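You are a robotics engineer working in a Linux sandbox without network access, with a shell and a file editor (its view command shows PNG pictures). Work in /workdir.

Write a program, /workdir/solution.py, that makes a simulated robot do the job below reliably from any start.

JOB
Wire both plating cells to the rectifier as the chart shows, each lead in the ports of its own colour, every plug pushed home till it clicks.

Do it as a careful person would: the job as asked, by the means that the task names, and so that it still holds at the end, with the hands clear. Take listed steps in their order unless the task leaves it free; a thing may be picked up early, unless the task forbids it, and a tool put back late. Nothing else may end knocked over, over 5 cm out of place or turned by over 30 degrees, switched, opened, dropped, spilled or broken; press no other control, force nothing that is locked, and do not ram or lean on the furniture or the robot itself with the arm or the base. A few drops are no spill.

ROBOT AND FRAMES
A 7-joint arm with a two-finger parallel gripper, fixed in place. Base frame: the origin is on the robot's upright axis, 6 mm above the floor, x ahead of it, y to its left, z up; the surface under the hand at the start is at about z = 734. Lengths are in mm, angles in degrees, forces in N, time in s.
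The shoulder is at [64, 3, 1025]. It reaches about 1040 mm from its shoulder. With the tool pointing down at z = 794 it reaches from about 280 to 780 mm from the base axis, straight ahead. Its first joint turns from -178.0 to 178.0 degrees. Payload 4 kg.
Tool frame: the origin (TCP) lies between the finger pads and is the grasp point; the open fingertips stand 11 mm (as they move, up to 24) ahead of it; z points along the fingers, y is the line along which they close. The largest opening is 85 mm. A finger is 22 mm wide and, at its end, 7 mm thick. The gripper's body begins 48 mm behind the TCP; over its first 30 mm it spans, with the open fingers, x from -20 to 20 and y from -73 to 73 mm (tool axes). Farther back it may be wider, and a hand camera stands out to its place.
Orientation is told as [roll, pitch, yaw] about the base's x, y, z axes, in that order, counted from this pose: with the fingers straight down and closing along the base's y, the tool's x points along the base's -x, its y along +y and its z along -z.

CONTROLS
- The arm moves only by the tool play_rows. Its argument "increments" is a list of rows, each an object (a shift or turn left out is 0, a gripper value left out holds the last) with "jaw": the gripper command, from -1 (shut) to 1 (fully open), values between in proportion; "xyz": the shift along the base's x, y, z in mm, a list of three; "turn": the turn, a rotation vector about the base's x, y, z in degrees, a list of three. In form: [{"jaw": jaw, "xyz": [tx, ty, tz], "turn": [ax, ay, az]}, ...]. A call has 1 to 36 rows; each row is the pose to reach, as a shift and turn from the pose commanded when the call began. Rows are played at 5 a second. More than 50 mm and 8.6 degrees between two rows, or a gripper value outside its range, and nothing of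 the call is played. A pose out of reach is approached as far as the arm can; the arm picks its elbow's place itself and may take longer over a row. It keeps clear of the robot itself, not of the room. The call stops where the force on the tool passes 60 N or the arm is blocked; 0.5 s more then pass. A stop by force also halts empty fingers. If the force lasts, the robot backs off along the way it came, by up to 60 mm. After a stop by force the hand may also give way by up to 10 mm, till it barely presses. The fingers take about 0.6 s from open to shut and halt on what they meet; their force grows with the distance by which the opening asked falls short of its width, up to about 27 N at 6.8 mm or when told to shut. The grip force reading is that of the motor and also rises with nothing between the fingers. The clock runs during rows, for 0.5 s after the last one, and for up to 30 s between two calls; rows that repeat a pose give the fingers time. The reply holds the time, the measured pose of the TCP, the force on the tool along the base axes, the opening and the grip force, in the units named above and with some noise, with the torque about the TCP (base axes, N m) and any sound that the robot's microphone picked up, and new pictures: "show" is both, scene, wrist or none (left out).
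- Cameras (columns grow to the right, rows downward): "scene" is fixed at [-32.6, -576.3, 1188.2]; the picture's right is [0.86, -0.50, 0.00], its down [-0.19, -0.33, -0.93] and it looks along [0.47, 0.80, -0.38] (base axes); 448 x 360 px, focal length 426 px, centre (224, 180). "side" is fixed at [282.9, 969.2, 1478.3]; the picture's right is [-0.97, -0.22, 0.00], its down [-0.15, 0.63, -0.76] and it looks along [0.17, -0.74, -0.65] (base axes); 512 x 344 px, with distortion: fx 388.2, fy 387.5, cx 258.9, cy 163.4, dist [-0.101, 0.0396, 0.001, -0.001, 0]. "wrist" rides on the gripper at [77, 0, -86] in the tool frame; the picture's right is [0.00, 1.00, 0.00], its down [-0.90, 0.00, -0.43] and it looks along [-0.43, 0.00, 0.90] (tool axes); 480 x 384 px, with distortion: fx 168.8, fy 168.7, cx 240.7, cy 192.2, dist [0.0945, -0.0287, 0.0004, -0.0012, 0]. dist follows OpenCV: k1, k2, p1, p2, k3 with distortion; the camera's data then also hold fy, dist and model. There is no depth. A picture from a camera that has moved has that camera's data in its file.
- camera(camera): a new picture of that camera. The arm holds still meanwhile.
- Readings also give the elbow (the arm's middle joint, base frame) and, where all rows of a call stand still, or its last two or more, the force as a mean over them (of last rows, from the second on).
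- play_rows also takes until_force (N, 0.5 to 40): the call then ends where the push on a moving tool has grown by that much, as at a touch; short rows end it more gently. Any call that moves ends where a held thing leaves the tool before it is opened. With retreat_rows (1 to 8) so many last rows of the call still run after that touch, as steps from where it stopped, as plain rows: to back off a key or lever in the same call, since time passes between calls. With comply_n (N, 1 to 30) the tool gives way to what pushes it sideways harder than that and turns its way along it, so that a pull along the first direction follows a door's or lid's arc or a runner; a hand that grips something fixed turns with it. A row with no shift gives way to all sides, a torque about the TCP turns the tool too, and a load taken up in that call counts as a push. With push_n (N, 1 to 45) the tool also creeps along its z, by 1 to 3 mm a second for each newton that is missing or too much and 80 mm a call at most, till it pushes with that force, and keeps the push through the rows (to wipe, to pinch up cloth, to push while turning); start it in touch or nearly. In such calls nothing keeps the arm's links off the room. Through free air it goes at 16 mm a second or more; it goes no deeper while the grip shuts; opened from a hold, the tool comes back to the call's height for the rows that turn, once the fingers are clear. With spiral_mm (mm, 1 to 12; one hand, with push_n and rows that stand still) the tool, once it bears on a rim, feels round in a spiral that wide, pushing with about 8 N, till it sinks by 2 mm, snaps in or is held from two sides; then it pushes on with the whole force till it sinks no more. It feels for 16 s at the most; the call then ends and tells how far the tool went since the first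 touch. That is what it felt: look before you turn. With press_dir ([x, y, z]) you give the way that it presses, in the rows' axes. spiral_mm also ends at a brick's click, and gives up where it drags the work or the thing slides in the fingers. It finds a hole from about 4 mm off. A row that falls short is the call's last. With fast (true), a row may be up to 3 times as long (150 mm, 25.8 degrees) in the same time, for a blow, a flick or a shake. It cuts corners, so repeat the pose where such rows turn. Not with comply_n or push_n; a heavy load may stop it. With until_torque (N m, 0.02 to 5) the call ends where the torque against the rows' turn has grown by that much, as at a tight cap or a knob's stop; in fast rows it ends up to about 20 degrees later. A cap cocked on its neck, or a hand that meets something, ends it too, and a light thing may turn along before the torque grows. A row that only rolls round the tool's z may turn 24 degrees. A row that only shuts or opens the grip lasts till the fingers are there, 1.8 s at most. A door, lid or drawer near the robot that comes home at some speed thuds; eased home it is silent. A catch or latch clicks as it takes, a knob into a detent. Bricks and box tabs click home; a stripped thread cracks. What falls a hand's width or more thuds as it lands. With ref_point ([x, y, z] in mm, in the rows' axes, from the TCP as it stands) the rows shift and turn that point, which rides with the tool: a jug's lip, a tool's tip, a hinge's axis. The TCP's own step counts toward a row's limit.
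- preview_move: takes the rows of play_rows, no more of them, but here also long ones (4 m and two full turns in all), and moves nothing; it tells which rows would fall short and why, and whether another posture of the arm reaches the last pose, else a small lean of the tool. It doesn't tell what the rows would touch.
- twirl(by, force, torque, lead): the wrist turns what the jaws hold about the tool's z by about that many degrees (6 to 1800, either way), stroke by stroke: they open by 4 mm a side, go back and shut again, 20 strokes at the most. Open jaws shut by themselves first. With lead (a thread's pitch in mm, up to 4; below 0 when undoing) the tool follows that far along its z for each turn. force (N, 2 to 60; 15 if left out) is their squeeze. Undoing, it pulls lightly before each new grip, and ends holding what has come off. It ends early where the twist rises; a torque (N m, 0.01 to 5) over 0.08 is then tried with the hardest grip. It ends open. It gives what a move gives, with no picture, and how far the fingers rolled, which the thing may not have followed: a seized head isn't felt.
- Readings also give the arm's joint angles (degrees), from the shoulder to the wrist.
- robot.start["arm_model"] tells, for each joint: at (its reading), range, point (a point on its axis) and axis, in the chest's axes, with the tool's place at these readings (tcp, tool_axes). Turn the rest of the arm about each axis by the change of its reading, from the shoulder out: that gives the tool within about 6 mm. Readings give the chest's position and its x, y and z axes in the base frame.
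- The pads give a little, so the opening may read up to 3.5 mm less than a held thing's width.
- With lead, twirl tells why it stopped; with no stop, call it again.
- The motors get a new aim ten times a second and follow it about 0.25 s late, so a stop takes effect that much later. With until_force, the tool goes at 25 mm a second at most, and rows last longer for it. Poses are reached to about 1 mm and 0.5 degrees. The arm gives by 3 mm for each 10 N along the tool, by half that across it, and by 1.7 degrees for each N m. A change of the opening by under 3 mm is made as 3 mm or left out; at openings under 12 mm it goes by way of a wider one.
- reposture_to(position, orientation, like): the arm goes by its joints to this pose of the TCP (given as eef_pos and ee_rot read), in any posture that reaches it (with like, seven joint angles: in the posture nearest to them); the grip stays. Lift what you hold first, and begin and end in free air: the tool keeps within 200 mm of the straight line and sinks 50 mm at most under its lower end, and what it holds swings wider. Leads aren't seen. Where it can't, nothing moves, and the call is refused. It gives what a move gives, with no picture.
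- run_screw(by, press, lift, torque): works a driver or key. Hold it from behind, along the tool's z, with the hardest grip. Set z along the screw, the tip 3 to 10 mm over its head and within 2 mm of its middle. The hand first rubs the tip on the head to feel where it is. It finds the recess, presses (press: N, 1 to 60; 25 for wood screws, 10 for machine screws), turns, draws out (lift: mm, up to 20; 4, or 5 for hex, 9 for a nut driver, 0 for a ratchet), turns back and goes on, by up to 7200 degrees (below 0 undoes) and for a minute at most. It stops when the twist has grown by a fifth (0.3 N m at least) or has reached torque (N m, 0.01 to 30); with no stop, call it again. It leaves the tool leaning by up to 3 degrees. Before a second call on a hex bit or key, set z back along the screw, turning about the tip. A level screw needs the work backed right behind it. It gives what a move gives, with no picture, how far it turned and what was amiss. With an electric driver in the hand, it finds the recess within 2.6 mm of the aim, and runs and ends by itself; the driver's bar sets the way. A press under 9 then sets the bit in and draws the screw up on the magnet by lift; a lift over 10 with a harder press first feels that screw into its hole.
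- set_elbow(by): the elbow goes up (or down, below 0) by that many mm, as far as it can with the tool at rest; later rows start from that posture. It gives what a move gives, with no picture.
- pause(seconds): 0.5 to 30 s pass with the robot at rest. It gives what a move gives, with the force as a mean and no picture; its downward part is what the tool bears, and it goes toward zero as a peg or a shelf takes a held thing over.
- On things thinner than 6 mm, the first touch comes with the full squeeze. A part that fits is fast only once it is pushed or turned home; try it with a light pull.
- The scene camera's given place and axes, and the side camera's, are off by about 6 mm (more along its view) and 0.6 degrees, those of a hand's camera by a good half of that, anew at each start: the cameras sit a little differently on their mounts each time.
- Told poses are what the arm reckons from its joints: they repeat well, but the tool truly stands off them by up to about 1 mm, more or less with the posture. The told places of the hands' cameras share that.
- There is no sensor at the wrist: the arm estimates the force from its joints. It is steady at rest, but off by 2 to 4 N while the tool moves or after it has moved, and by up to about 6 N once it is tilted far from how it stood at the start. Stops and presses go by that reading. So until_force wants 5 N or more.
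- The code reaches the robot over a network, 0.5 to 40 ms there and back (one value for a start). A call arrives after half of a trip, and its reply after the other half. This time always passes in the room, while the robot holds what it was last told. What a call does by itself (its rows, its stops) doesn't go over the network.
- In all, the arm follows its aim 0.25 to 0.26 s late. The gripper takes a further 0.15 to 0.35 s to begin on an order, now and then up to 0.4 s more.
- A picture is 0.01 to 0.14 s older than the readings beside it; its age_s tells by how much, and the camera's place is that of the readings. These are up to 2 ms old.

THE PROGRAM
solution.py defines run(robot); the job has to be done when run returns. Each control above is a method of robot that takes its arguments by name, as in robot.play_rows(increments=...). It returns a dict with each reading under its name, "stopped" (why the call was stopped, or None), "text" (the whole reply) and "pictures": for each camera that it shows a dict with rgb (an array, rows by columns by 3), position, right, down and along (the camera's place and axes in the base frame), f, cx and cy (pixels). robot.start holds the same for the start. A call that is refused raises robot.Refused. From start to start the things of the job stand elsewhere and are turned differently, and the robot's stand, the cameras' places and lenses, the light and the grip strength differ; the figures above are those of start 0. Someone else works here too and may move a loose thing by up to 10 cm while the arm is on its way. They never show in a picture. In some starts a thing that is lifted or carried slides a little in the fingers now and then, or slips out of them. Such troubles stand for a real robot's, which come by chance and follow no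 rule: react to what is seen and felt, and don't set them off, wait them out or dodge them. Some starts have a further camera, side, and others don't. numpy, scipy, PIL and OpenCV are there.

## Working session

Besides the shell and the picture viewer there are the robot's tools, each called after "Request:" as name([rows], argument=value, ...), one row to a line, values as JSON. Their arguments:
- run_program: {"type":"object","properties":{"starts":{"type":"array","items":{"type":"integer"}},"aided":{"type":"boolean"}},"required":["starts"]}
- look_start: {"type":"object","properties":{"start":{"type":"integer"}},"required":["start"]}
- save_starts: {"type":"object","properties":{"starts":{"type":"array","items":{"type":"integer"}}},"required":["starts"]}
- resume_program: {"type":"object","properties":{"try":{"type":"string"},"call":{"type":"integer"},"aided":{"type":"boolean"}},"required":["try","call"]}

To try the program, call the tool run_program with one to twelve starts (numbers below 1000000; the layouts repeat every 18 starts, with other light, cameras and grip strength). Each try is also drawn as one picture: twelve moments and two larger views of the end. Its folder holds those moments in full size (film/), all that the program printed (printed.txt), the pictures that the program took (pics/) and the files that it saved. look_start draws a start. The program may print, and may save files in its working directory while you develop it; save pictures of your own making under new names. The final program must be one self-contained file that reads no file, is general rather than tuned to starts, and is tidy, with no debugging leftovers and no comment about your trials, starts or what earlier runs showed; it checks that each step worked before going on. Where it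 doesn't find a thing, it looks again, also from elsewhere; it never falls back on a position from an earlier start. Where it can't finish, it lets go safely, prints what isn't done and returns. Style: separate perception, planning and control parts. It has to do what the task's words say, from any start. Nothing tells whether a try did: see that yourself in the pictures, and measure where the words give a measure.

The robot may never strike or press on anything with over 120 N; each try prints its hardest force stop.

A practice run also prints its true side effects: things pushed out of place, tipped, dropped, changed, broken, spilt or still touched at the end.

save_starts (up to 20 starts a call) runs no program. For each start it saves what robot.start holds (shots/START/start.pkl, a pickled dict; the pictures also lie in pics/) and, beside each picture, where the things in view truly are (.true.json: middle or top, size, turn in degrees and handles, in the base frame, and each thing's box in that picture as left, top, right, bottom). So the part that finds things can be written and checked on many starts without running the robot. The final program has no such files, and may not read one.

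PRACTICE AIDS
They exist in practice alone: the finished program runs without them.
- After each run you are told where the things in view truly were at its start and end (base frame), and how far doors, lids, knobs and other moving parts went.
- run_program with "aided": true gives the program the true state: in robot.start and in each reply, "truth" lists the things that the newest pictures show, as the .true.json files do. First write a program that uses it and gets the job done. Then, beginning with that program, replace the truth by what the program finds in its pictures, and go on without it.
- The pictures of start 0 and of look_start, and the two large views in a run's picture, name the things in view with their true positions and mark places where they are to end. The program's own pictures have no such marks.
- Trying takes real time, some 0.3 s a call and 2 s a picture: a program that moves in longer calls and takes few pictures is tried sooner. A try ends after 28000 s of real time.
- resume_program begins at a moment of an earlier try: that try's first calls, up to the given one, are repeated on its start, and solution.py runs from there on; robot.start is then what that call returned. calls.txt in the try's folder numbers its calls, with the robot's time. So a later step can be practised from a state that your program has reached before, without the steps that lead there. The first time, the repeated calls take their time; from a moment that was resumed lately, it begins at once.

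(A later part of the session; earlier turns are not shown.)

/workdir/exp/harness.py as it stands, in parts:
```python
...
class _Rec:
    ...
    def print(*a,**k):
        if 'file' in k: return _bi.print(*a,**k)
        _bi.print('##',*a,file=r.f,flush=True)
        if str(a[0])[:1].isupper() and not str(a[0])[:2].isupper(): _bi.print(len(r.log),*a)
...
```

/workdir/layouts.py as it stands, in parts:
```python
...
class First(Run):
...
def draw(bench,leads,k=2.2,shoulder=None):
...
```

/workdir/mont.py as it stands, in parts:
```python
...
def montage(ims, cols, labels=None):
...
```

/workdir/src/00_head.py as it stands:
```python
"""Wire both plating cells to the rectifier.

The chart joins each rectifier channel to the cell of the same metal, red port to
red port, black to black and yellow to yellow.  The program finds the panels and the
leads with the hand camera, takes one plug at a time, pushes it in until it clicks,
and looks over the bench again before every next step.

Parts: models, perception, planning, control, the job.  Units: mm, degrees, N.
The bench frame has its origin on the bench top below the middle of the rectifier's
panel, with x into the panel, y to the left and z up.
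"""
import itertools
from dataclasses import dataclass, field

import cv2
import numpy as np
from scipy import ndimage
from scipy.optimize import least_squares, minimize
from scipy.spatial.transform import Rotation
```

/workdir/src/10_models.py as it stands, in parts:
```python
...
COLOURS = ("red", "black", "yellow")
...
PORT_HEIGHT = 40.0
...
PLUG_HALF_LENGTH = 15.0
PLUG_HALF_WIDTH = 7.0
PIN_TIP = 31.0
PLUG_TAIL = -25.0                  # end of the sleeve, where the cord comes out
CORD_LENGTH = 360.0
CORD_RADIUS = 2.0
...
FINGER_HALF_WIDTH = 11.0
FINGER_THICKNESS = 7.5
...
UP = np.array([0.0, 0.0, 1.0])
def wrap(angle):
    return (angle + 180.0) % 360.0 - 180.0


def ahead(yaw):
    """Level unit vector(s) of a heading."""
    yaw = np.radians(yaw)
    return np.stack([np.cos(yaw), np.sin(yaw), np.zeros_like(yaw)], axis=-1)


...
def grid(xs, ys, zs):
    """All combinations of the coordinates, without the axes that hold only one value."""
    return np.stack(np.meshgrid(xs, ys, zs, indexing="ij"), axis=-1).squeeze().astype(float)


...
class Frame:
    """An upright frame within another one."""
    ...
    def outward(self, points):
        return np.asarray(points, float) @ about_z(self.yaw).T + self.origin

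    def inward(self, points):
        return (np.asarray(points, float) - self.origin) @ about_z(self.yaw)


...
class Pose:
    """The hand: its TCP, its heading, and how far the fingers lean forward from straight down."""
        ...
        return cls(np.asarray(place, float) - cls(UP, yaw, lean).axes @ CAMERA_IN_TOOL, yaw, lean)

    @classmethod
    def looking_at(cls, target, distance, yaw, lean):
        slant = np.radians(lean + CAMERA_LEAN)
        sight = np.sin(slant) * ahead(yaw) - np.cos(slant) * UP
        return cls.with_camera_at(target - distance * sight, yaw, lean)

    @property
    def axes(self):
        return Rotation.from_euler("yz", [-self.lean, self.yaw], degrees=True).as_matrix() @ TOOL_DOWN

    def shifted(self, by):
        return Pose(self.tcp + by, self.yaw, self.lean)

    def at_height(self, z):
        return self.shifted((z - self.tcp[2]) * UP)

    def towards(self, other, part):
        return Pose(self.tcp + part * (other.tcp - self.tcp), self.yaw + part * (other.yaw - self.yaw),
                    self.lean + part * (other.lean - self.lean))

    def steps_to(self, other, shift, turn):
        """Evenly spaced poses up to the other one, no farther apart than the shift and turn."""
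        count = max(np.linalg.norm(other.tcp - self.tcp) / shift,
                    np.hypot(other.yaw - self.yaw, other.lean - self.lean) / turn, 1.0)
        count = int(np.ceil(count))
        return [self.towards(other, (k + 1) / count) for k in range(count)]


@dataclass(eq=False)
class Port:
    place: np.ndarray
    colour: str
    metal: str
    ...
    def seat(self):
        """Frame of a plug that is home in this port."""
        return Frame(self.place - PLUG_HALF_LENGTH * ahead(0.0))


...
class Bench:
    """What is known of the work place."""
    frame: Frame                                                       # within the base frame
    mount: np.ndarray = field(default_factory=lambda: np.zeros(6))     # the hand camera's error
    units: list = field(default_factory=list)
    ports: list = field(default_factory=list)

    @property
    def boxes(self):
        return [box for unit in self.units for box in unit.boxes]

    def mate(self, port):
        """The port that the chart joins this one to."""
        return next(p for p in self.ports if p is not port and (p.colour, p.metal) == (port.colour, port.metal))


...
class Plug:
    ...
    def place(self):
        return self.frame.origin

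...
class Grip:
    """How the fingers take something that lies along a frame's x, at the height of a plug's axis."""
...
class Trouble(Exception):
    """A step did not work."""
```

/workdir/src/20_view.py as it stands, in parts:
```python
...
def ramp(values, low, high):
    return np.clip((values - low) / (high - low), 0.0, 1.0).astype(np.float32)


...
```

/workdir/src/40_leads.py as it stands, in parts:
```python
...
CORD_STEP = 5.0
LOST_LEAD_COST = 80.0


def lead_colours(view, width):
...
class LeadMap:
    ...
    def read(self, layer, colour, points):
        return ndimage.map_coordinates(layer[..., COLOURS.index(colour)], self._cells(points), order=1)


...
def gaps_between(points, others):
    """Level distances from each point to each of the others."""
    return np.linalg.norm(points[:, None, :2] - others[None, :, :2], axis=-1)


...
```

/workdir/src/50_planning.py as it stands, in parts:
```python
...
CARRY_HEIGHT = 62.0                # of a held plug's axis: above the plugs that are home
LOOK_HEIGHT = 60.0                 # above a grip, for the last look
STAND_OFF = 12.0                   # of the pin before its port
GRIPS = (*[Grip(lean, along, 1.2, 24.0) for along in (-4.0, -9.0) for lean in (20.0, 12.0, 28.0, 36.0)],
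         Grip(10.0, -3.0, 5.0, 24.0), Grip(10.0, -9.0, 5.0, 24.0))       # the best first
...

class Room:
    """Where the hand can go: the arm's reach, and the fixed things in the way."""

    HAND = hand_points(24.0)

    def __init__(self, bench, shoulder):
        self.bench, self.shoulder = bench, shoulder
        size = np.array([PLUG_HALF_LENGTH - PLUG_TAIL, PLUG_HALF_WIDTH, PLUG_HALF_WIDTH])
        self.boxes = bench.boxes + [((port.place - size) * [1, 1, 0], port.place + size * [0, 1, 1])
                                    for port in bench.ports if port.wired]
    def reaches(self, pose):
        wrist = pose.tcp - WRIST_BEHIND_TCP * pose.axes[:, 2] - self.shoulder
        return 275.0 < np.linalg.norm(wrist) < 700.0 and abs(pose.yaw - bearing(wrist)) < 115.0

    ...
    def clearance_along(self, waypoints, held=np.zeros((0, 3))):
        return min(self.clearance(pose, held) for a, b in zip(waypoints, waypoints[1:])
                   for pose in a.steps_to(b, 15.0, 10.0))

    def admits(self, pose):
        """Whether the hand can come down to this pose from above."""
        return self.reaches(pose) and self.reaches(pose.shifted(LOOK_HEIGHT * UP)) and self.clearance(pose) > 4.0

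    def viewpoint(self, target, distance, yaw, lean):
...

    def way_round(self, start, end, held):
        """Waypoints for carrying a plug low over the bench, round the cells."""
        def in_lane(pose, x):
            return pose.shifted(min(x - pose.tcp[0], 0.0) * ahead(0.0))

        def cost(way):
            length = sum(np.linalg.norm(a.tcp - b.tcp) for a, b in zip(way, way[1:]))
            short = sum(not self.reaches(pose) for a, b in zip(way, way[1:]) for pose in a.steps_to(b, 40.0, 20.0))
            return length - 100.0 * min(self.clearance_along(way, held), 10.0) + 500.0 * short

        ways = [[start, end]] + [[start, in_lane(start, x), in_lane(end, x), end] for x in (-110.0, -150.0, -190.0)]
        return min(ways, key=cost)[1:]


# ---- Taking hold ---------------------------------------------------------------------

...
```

```bash
cd /workdir && cp -r src exp/src_v1 && python - <<'E'
s=open('src/50_planning.py').read()
head=s[:s.index('# ---- Taking hold')]
head=head.replace('''    """Where the hand can go: the arm's reach, and the fixed things in the way."""''','''    """Where the hand can go: the arm's reach, and the fixed things in the way."""''')
head=head.replace('''    def way_round(self, start, end, held):
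        """Waypoints for carrying a plug low over the bench, round the cells."""
        def in_lane(pose, x):
            return pose.shifted(min(x - pose.tcp[0], 0.0) * ahead(0.0))

        def cost(way):''','''    def way_round(self, start, end, held, lane):
        """Waypoints for carrying a plug low over the bench and round the cells, in that lane or farther out."""
        def cost(way):''')
head=head.replace('''        ways = [[start, end]] + [[start, in_lane(start, x), in_lane(end, x), end] for x in (-110.0, -150.0, -190.0)]
        return min(ways, key=cost)[1:]
''','''        return min((by_lane(start, end, min(x, lane)) for x in (0.0, -110.0, -150.0, -190.0)), key=cost)[1:]
''')
head=head.replace('''class Room:''','''def by_lane(start, end, lane):
    """Waypoints that cross the bench no nearer to the panels than the lane's x."""
    return [start, *[pose.shifted(min(lane - pose.tcp[0], 0.0) * ahead(0.0)) for pose in (start, end)], end]


class Room:''')
head=head.replace('''        return self.reaches(pose) and self.reaches(pose.shifted(LOOK_HEIGHT * UP)) and self.clearance(pose) > 4.0
''','''        return self.reaches(pose) and self.reaches(pose.shifted(LOOK_HEIGHT * UP)) and self.clearance(pose) > 3.0
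''')
head=head.replace('''STAND_OFF = 12.0 ''','''LANES = (0.0, -230.0, -310.0)      # how far out a plug may be led across the bench
DRAW_BACK = 35.0                   # takes a plug's nose out from under a cord
STAND_OFF = 12.0 ''')
open('src/50_planning.py','w').write(head.rstrip()+'\n')
E
cat > src/52_cords.py <<'E'


# ---- How a lead follows the hand -----------------------------------------------------

LINKS = 18
STIFFNESS, PLUG_FRICTION = 8500.0, 17.0       # both in terms of one link's friction on the bench


def chain_of(plug):
    """A lead as a chain of complex points: this plug's nose, the links of the cord, the other nose."""
    part = np.linspace(0.0, 1.0, len(plug.cord))
    cord = plug.cord + np.outer(1.0 - part, plug.tail - plug.cord[0]) + np.outer(part, plug.partner.tail - plug.cord[-1])
    cord = np.interp(np.linspace(0.0, 1.0, LINKS + 1), part, cord @ [1, 1j, 0])
    return np.array([plug.nose @ [1, 1j, 0], *cord, plug.partner.nose @ [1, 1j, 0]])


def lead_from(chain, colour, ports):
    """The first plug of the lead that lies along a chain, with its ends in those ports."""
    lengths = np.arange(0.0, CORD_LENGTH + 1.0, CORD_STEP)
    flat = np.interp(lengths, np.linspace(0.0, CORD_LENGTH, LINKS + 1), chain[1:-1])
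    sag = ramp(lengths, 155.0, 25.0)
    raised = np.maximum(sag * bool(ports[0]), sag[::-1] * bool(ports[1]))
    cord = np.column_stack([flat.real, flat.imag, CORD_RADIUS + (PORT_HEIGHT - CORD_RADIUS) * raised])
    plugs = []
    for (nose, tail), port, points in zip((chain[:2], chain[:-3:-1]), ports, (cord, cord[::-1])):
        yaw = np.angle(nose - tail, deg=True)
        frame = Frame(np.array([tail.real, tail.imag, PLUG_HALF_WIDTH]) - PLUG_TAIL * ahead(yaw), yaw)
        plugs.append(Plug(colour, port.seat if port else frame, port=port, cord=points))
    plugs[0].partner, plugs[1].partner = plugs[::-1]
    return plugs[0]


def follow(chain, way, anchored):
    """A springy chain that slides on the bench, once its first link has gone along with the hand's way.

    Returns its points and its strain, the sum of the squares of what its joints were bent by.
    """
    lengths, rest = np.abs(np.diff(chain)), np.unwrap(np.angle(np.diff(chain)))
    count = np.arange(len(lengths))
    friction = np.where(count < len(count) - 2, 1.0, 500.0 if anchored else PLUG_FRICTION)
    joints = np.diff(np.eye(len(count)), axis=0)
    spring, outer = STIFFNESS * joints.T @ joints, np.maximum.outer(count, count)
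    held, angles = chain[0] - way[0].tcp @ [1, 1j, 0], rest.copy()
    for pose in (step for a, b in zip(way, way[1:]) for step in a.steps_to(b, 20.0, 12.0)):
        turn = np.radians(pose.yaw - way[0].yaw)
        first, angles[0] = pose.tcp @ [1, 1j, 0] + held * np.exp(1j * turn), rest[0] + turn
        for _ in range(4):
            links = lengths * np.exp(1j * angles)
            slid = first + np.cumsum(links) - chain[1:]
            drag, swing = friction / (np.abs(slid) + 0.01), (1j * links).conj()
            slope = (swing * np.cumsum((drag * slid)[::-1])[::-1]).real + spring @ (angles - rest)
            curve = np.outer(swing, swing.conj()).real * np.cumsum(drag[::-1])[::-1][outer] + spring
            angles[1:] -= np.clip(np.linalg.solve(curve[1:, 1:], slope[1:]), -0.3, 0.3)
        chain = first + np.cumsum(np.append(0.0, lengths * np.exp(1j * angles)))
    return chain, float((np.diff(angles - rest) ** 2).sum())


def predict(plug, link, way, port=None):
    """The plug as it will lie, and the cord's strain, after that link of its lead is moved; link 0 is the plug."""
    chain = chain_of(plug)
    near, near_strain = follow(chain[link + 1::-1], way, False) if link else (chain[:0], 0.0)
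    far, far_strain = follow(chain[link:], way, bool(plug.partner.port))
    return lead_from(np.append(near[:1:-1], far), plug.colour, (port, plug.partner.port)), near_strain + far_strain
E
cat > src/54_holds.py <<'E'


# ---- Taking hold ---------------------------------------------------------------------

def plug_outline(plug):
    """Points on the top of a plug."""
    body = grid(np.arange(-15.0, 16.0, 5.0), [-5.0, 5.0], [PLUG_HALF_WIDTH]).reshape(-1, 3)
    return plug.frame.outward(np.vstack([body, grid([-20.0, 20.0, 25.0, 29.0], [0.0], [CORD_RADIUS])]))


@functools.lru_cache(maxsize=512)
def lead_outline(plug):
    """Points on the top of a plug's whole lead."""
    return np.vstack([plug_outline(plug), plug.cord + CORD_RADIUS * UP, plug_outline(plug.partner)])


def other_leads(plug, leads):
    return [lead[0] for lead in leads if plug not in lead]


def things_around(plug, link, leads):
    """Points of all that the fingers must keep off when they take that link of a plug's lead."""
    along = np.linspace(0.0, CORD_LENGTH, len(plug.cord)) - (link - 0.5) * CORD_LENGTH / LINKS
    ends = (plug.partner, plug) if link else (plug.partner,)
    return np.vstack([plug.cord[np.abs(along) > 50.0] + CORD_RADIUS * UP, *map(plug_outline, ends),
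                      *map(lead_outline, other_leads(plug, leads))])


def intrusion(grip, frame, things):
    """How deep the points reach into the space that the fingers need for a grip; 0 if they keep clear."""
    x, y, z = frame.inward(things).T
    lean = np.radians(grip.lean)
    heel = grip.along - FINGER_HALF_WIDTH / np.cos(lean)
    sole = grip.above_bench + np.clip(x - heel - 4.0, 0.0, 22.0) * np.tan(lean)
    depth = np.minimum(FINGER_HALF_WIDTH + 5.0 - np.abs(x - grip.along),
                       grip.opening / 2 + FINGER_THICKNESS + 4.0 - np.abs(y))
    on_top = (np.abs(y) < PLUG_HALF_WIDTH) | (z + frame.origin[2] > sole)
    return float(depth[on_top].max(initial=0.0))


def crossed(plug, things, rear):
    """Whether something lies across a plug, between that place along it and the pin's tip."""
    x, y, _ = plug.frame.inward(things).T
    return bool(((x > rear) & (x < PIN_TIP + 4.0) & (np.abs(y) < PLUG_HALF_WIDTH + 1.0)).any())


def free_grip(plug, leads, room):
    """The best grip for plugging in that takes the plug and nothing else, or None; after a failure, the next best."""
    things, failures = things_around(plug, 0, leads), room.bench.attempts_near(plug.place)
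    grips = [grip for grip in GRIPS if intrusion(grip, plug.frame, things) < 1.5 and room.admits(grip.pose(plug.frame))]
    return grips[failures % len(grips)] if grips and failures < 2 and plug.score > SURELY_SEEN else None


def crowding(plug, other):
    """How likely another lead is to be in the way at a plug, from 0 to 3; tall things count from farther off."""
    points = lead_outline(other)
    x, y, _ = plug.frame.inward(points).T
    gap, tall = np.hypot(np.maximum(np.abs(x + 4.0) - 12.0, 0.0), y), ramp(points[:, 2], 6.0, 13.0)
    return float(((2.0 + tall) * ramp(gap - 14.0 * tall, 30.0, 6.0)).max())


def awkwardness(plug, room):
    """How hard it is for the hand to get at a plug where it lies, leaving the cords aside."""
    clearance = 0.0
    for pose in (grip.pose(plug.frame) for grip in GRIPS[:4]):
        if clearance < 16.0 and room.reaches(pose):
            clearance = max(clearance, room.clearance(pose))
    return float(2.5 * ramp(clearance, 16.0, 0.0) + 2.0 * ramp(abs(plug.frame.yaw), 50.0, 180.0) + remoteness(plug))


def remoteness(plug):
    """How near a plug or its cord comes to the bench's edges."""
    return 5.0 * float(ramp(-plug.place[0], 290.0, 370.0) + ramp(abs(plug.place[1]), 480.0, 640.0)
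                       + ramp(-plug.cord[:, 0].min(), 430.0, 540.0))
E
cat > src/56_order.py <<'E'


# ---- The order of the plugs ----------------------------------------------------------

@dataclass(eq=False)
class PlugIn:
    """Take a plug, lead it along a lane and push it into a port."""
    plug: Plug
    port: Port
    lane: float
    result: Plug                   # the same plug, as its lead will lie afterwards
    cost: float = 0.0
    then: list = field(default_factory=list)       # the ways to go on with this lead
    grip: Grip = None
    draw_back: float = 0.0


def plugging(plug, port, lane, room):
    """The step that takes a plug to a port, with the step for the other end if that is loose too."""
    way = by_lane(Pose(plug.place, plug.frame.yaw), Pose(port.seat.origin), lane)
    result, strain = predict(plug, 0, way, port)
    step = PlugIn(plug, port, lane, result, awkwardness(plug, room) + min(strain, 3.0) - lane / 1500.0)
    if not plug.partner.port:
        step.then = [plugging(result.partner, room.bench.mate(port), 0.0, room)]
        step.cost += np.linalg.norm(result.partner.place - plug.partner.place) / 250.0
        step.cost += 2.5 * ramp(gaps_between(result.partner.place[None], result.cord[:45]).min(), 45.0, 20.0)
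    return step


def ways_to_wire(leads, room):
    """For each lead, the best few steps to go on with; a loose lead is given the circuit on its own side."""
    bench, ways = room.bench, {lead: [] for lead in leads}
    for lead, plug in ((lead, plug) for lead in leads for plug in lead):
        if plug.partner.port and not plug.port and not bench.mate(plug.partner.port).wired:
            ways[lead] = [plugging(plug, bench.mate(plug.partner.port), 0.0, room)]
    for colour in COLOURS:
        loose = [lead for lead in leads if lead[0].colour == colour and not (lead[0].port or lead[1].port)]
        circuits = [(port, bench.mate(port)) for port in bench.ports
                    if (port.colour, port.unit) == (colour, "cell") and not (port.wired or bench.mate(port).wired)]
        matchings = [list(zip(a, b)) for a in itertools.permutations(loose) for b in itertools.permutations(circuits)]
        for lead, ports in min(matchings, key=lambda pairs: sum(
                sum(plug.place[1] - port.place[1] for plug, port in zip(*pair)) ** 2 for pair in pairs)):
            steps = [plugging(plug, port, lane, room) for plug, port, lane in itertools.product(lead, ports, LANES)]
            steps.sort(key=lambda step: step.cost + step.then[0].cost)
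            ways[lead] = steps[:2] + [next(step for step in steps[2:] if step.plug is not steps[0].plug)]
    return ways


def plan_order(leads, room):
    """The remaining steps, in the order that leaves each plug as free as may be when its turn comes."""
    in_way = functools.cache(crowding)
    start = tuple(PlugIn(None, None, 0.0, lead[0], then=steps) for lead, steps in ways_to_wire(leads, room).items())
    plans = [(0.0, start, [])]
    while any(last.then for last in plans[0][1]):
        best = {}
        for cost, state, steps in plans:
            begun = sum(bool(last.port and last.then) for last in state)
            for k, step in ((k, step) for k, last in enumerate(state) for step in last.then):
                others = state[:k] + state[k + 1:]
                total = cost + step.cost + 0.03 * begun + sum(in_way(step.plug, other.result) for other in others)
                if not steps:
                    step.grip = free_grip(step.plug, leads, room)
                    total += 0.6 * (step.grip is None) + 0.5 * room.bench.attempts_near(step.plug.place)
                    total -= 0.1 * bool(step.plug.partner.port)
                after = (*others[:k], step, *others[k:])
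                key = tuple(last if last.then else None for last in after)
                if key not in best or total < best[key][0]:
                    best[key] = total, after, [*steps, step]
        plans = list(best.values())
    return plans[0][2]
E
cat > src/58_shift.py <<'E'


# ---- Moving a plug into the open -----------------------------------------------------

@dataclass
class Shift:
    """Take a lead by its plug (link 0) or by its cord, and lay the plug where it can be taken well."""
    plug: Plug
    link: int
    grip: Grip
    way: list


def holds(plug, link, leads, room):
    """(cost, link, grip, pose) for the best hold on a link of the cord, or on each end of the plug's body."""
    chain, things = chain_of(plug), things_around(plug, link, leads)
    middle, direction = chain[link:link + 2].mean(), chain[link] - chain[link + 1]
    frame = Frame(np.array([middle.real, middle.imag, PLUG_HALF_WIDTH]), np.angle(direction, deg=True))
    frame, heights, opening = (frame, [0.3], 14.0) if link else (plug.frame, [1.2, 5.0], 22.0)
    found = []
    for alongs in ([0.0],) if link else ([-3.0, -10.0, -15.0, -19.0], [4.0, 10.0, 15.0, 19.0]):
        options = []
        for along, height, lean, side in itertools.product(alongs, heights, (0.0, 12.0, 25.0, 38.0), (1, -1)):
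            grip = Grip(lean, side * along, height, opening)
            facing = Frame(frame.origin, wrap(frame.yaw + 90.0 - 90.0 * side))
            cost = (0.4 * intrusion(grip, facing, things) + (abs(along) / 25.0) ** 2 + lean * (1.0 + height) / 300.0
                    + height / 40.0 + abs(facing.yaw) / 600.0)
            options.append((cost, grip, grip.pose(facing)))
        for cost, grip, pose in sorted(options, key=lambda option: option[0]):
            if room.admits(pose):
                found.append((cost + 1.5 * room.bench.attempts_near(pose.tcp) + (link > 0) + link / 25.0, link, grip, pose))
                break
    return found


def snagging(way, others):
    """How much the fingers would plough through other leads on their way along the bench."""
    track = np.array([pose.tcp for pose in way[0].steps_to(way[-1], 12.0, 360.0)])
    return sum((4.0 if other.port or other.partner.port else 1.5)
               * ramp(gaps_between(track, lead_outline(other)).min(), 22.0, 10.0) for other in others)


def shifts(plug, hold, leads, coming):
    """(cost, shift, predicted plug) for the moves from a hold; coming are leads as they are going to lie."""
    hold_cost, link, grip, start = hold
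    others = other_leads(plug, leads)
    loose = [end for other in others for end in (other, other.partner) if not end.port]
    lifted = link == 0 and abs(grip.along) < 12.0 and not crossed(plug, things_around(plug, 0, leads), PLUG_TAIL)
    rise = (CARRY_HEIGHT - PLUG_HALF_WIDTH if lifted else 6.0 if link else 2.0) * UP
    turns = {0.0, -40.0, 40.0, float(np.clip(-plug.frame.yaw, -110.0, 110.0))} if link < 4 else {0.0}
    for distance, heading, turn in itertools.product((40.0, 70.0, 105.0, 145.0, 190.0), range(0, 360, 24), turns):
        end = Pose(start.tcp + distance * ahead(heading), start.yaw + turn, start.lean)
        way = [start, start.shifted(rise), end.shifted(rise), end.shifted((3.0 if link else 1.0) * UP)]
        cost = hold_cost + distance / 400.0 + abs(turn) / 300.0 + (0.0 if lifted else snagging(way, others))
        slack = CORD_LENGTH * (1.0 - link / LINKS) - np.linalg.norm(end.tcp - plug.partner.tail)
        if slack < 50.0 and plug.partner.port:
            continue
        result, strain = predict(plug, link, [start, end])
        cost += 3.0 * strain + sum(crowding(result, other) for other in others + coming)
        cost += 0.5 * sum(crowding(end, result) - crowding(end, plug) for end in loose)
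        if not plug.partner.port:
            cost += remoteness(result.partner) + 0.7 * sum(
                crowding(result.partner, other) - crowding(plug.partner, other) for other in others + coming)
        cost += 2.5 * ramp(gaps_between(result.place[None], result.cord[20:]).min(), 45.0, 20.0)
        yield cost, Shift(plug, link, grip, way), result


def plan_shift(plug, links, leads, room, coming, worth):
    """The best shift by one of those links that costs less than it is worth, or None."""
    found = sorted((hold for link in links for hold in holds(plug, link, leads, room)), key=lambda hold: hold[0])
    options = [option for hold in found[:5] if hold[0] < worth for option in shifts(plug, hold, leads, coming)]
    best = None
    for cost, shift, result in sorted(options, key=lambda option: option[0]):
        if cost >= worth:
            break
        cost += awkwardness(result, room)
        if cost < worth and room.admits(shift.way[-1]) and room.clearance_along(shift.way) > 3.0:
            best, worth = shift, cost
    return best


def plan_step(leads, room):
    """What to do next: plug in, or first move a plug that is not free or is about to be covered."""
    order = plan_order(leads, room)
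    if not order:
        raise Trouble("no lead was found for the empty ports")
    step, plug = order[0], order[0].plug
    if not step.grip:
        links = ([0] if plug.score > SURELY_SEEN else []) + [2, 3, 4, 6, 8, 10, 12]
        shift = plan_shift(plug, links, leads, room, [], np.inf)
        if not shift:
            room.bench.attempts.append(plug.place)
            raise Trouble(f"a {plug.colour} plug lies where it cannot be taken")
        return shift
    for other in (end for lead in leads if plug not in lead for end in lead if not end.port):
        risk = crowding(other, step.result)
        if risk > 1.3 and not step.then and free_grip(other, leads, room):
            shift = plan_shift(other, [0], leads, room, [step.result], risk - 0.4)
            if shift:
                return shift
    step.draw_back = DRAW_BACK * crossed(plug, things_around(plug, 0, leads), 0.0)
    return step
E
python - <<'E'
import re
def sub(f,a,b):
    s=open(f).read(); assert s.count(a)==1,(f,a,s.count(a)); open(f,'w').write(s.replace(a,b))
sub('src/00_head.py','import itertools','import functools\nimport itertools')
sub('src/10_models.py','''    ports: list = field(default_factory=list)
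''','''    ports: list = field(default_factory=list)
    attempts: list = field(default_factory=list)                       # places where a lead was taken before
''')
sub('src/10_models.py','''

@dataclass(eq=False)
class Plug:''','''
    def attempts_near(self, place):
        return sum(np.linalg.norm((place - other)[:2]) < 15.0 for other in self.attempts)


@dataclass(eq=False)
class Plug:''')
sub('src/10_models.py','''    @property
    def tail(self):''','''    @property
    def nose(self):
        return self.frame.outward([PLUG_HALF_LENGTH, 0.0, 0.0])

    @property
    def tail(self):''')
sub('src/40_leads.py','LOST_LEAD_COST = 80.0\n','LOST_LEAD_COST = 80.0\nSURELY_SEEN = 0.45                 # a plug\'s score\n')
E
cat > ed.py <<'E'
def sub(f,a,b):
    import glob
    f=glob.glob(f'/workdir/src/{f}*')[0] if f[0].isdigit() else f
    s=open(f).read(); assert s.count(a)==1,(f,a,s.count(a)); open(f,'w').write(s.replace(a,b))
E
cat > t9.py <<'E'
from layouts import *
def describe(s):
    p=s.plug; h='%s(%d,%d,%d)'%(p.colour[0],*p.place[:2],p.frame.yaw)
    if isinstance(s,PlugIn): return h+'>%d'%s.port.place[1]+('L%d'%s.lane if s.lane else '')+('D' if s.draw_back else '')
    return 'SHIFT'+h+'k%d a%d>(%d,%d,%+d)'%(s.link,s.grip.along,*s.way[-1].tcp[:2],s.way[-1].yaw-s.way[0].yaw)
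def play(n,ims=None):
    r=First(n); b=r.bench; leads=r.leads(0,b); out=[]
    for k in range(25):
        if all(p.wired for p in b.ports): break
        room=Room(b,r.shoulder); t=time.time()
        try: s=plan_step(leads,room)
        except Trouble as e: out.append('X'); continue
        out.append(describe(s)+'[%.0fs]'%(time.time()-t))
        if ims is not None: ims.append((draw(b,leads),out[-1]))
        if isinstance(s,PlugIn): res=s.result; s.port.wired=True
        else: res=predict(s.plug,s.link,[s.way[0],s.way[-1]])[0]; b.attempts.append(s.way[0].tcp)
        leads=[l if s.plug not in l else (res,res.partner) for l in leads]
    print(n,len(out),' '.join(out))
if __name__=='__main__':
    ims=[]
    for n in map(int,sys.argv[1:]): ims=[]; play(n,ims)
    cv2.imwrite('v/a.png',montage([i[0] for i in ims],3,[i[1] for i in ims]))
E
OMP_NUM_THREADS=1 python t9.py 0 1 2 3 7 14 15 12
```

```text
0 13 b(-118,-52,25)>-70L-310[1s] r(-195,-320,17)>-30L-230[0s] r(-210,-292,-92)>-261[0s] b(-107,-151,-19)>-305[0s] y(-194,-20,-16)>-217[0s] r(-74,63,23)>30L-230[0s] y(-165,49,56)>-110[0s] y(-153,201,0)>110L-230[0s] r(-134,141,37)>216[0s] SHIFTb(-260,208,10)k6 a0>(-366,156,+0)[2s] b(-245,211,30)>70[0s] y(-154,274,53)>260[0s] b(-267,293,101)>304[0s]
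1 12 b(-237,-152,-7)>-303[1s] y(-65,-61,12)>-215[0s] y(-82,13,29)>-110[0s] b(-218,-71,58)>-70[0s] y(-243,133,-1)>259[0s] r(-118,99,-31)>215[0s] r(-159,31,-34)>30[0s] y(-239,50,-63)>110[0s] r(-172,-388,-7)>-259L-310[0s] r(-203,-302,-103)>-30[0s] b(-218,275,11)>70[0s] b(-222,338,97)>303[0s]
2 12 y(-212,218,30)>260[1s] y(-160,137,-13)>110[0s] b(-194,286,-7)>70[0s] b(-173,353,84)>304[0s] b(-142,-248,4)>-304[0s] y(-146,-105,-3)>-216L-230[0s] r(-97,18,30)>30D[0s] r(-55,-52,23)>216[0s] b(-147,-165,14)>-70[0s] y(-151,-34,30)>-110[0s] r(-144,-346,-3)>-30L-230[0s] r(-213,-292,-93)>-260[0s]
3 13 b(-223,-205,11)>-304[1s] y(-55,-93,2)>-216L-230[0s] SHIFTr(-216,-263,-4)k0 a4>(-168,-401,-40)[1s] b(-235,-120,55)>-70[0s] y(-115,-26,24)>-110[0s] r(-170,-398,-44)>-30L-230[0s] r(-241,-270,-83)>-260[0s] r(-58,65,21)>30L-230[0s] y(-135,199,6)>110L-230[0s] r(-120,143,32)>215[0s] y(-151,271,52)>259[0s] b(-282,201,-12)>70[0s] b(-245,290,95)>303[0s]
7 12 r(-130,77,-28)>30L-230[1s] y(-216,223,5)>259L-230[0s] y(-205,133,-35)>110D[0s] r(-146,154,34)>215[0s] b(-190,272,-12)>70[0s] b(-163,343,80)>303[0s] b(-179,-228,33)>-303[0s] y(-136,-104,14)>-215L-230[0s] b(-223,-159,46)>-70[0s] y(-167,-37,33)>-110[0s] r(-123,-400,25)>-259L-230[0s] r(-202,-324,-97)>-30[0s]
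14 12 b(-136,269,14)>70L-230[1s] y(-147,144,2)>110[0s] y(-146,238,45)>260[0s] b(-181,314,78)>304[0s] r(-93,13,11)>216[0s] r(-106,-12,-26)>30[0s] b(-170,-205,-3)>-304L-230[0s] b(-169,-131,30)>-70[0s] y(-202,-88,8)>-216[0s] y(-209,-9,52)>-110[0s] r(-160,-390,19)>-260L-230[0s] r(-197,-316,-96)>-30[0s]
15 12 y(-194,218,-17)>260[1s] r(-173,96,-3)>216L-230[0s] y(-217,135,-42)>110[0s] r(-180,25,-40)>30[0s] y(-198,-28,8)>-110[0s] b(-164,278,19)>70[0s] b(-183,342,85)>304[0s] b(-220,-153,10)>-70[0s] y(-142,-164,-41)>-216[0s] r(-143,-313,-17)>-30L-310[0s] b(-194,-246,-70)>-304[0s] r(-262,-273,-107)>-260[0s]
12 12 r(-102,154,0)>216[1s] r(-100,75,-4)>30[0s] b(-36,464,0)>304L-230[0s] b(-160,343,67)>70[0s] y(-266,154,18)>260[0s] y(-229,67,-55)>110[0s] b(-133,-234,-5)>-303[0s] y(-84,-97,-20)>-215[0s] y(-56,-27,12)>-110[0s] r(-163,-341,31)>-259[0s] r(-192,-244,28)>-30[0s] b(-125,-154,11)>-70[0s]
```

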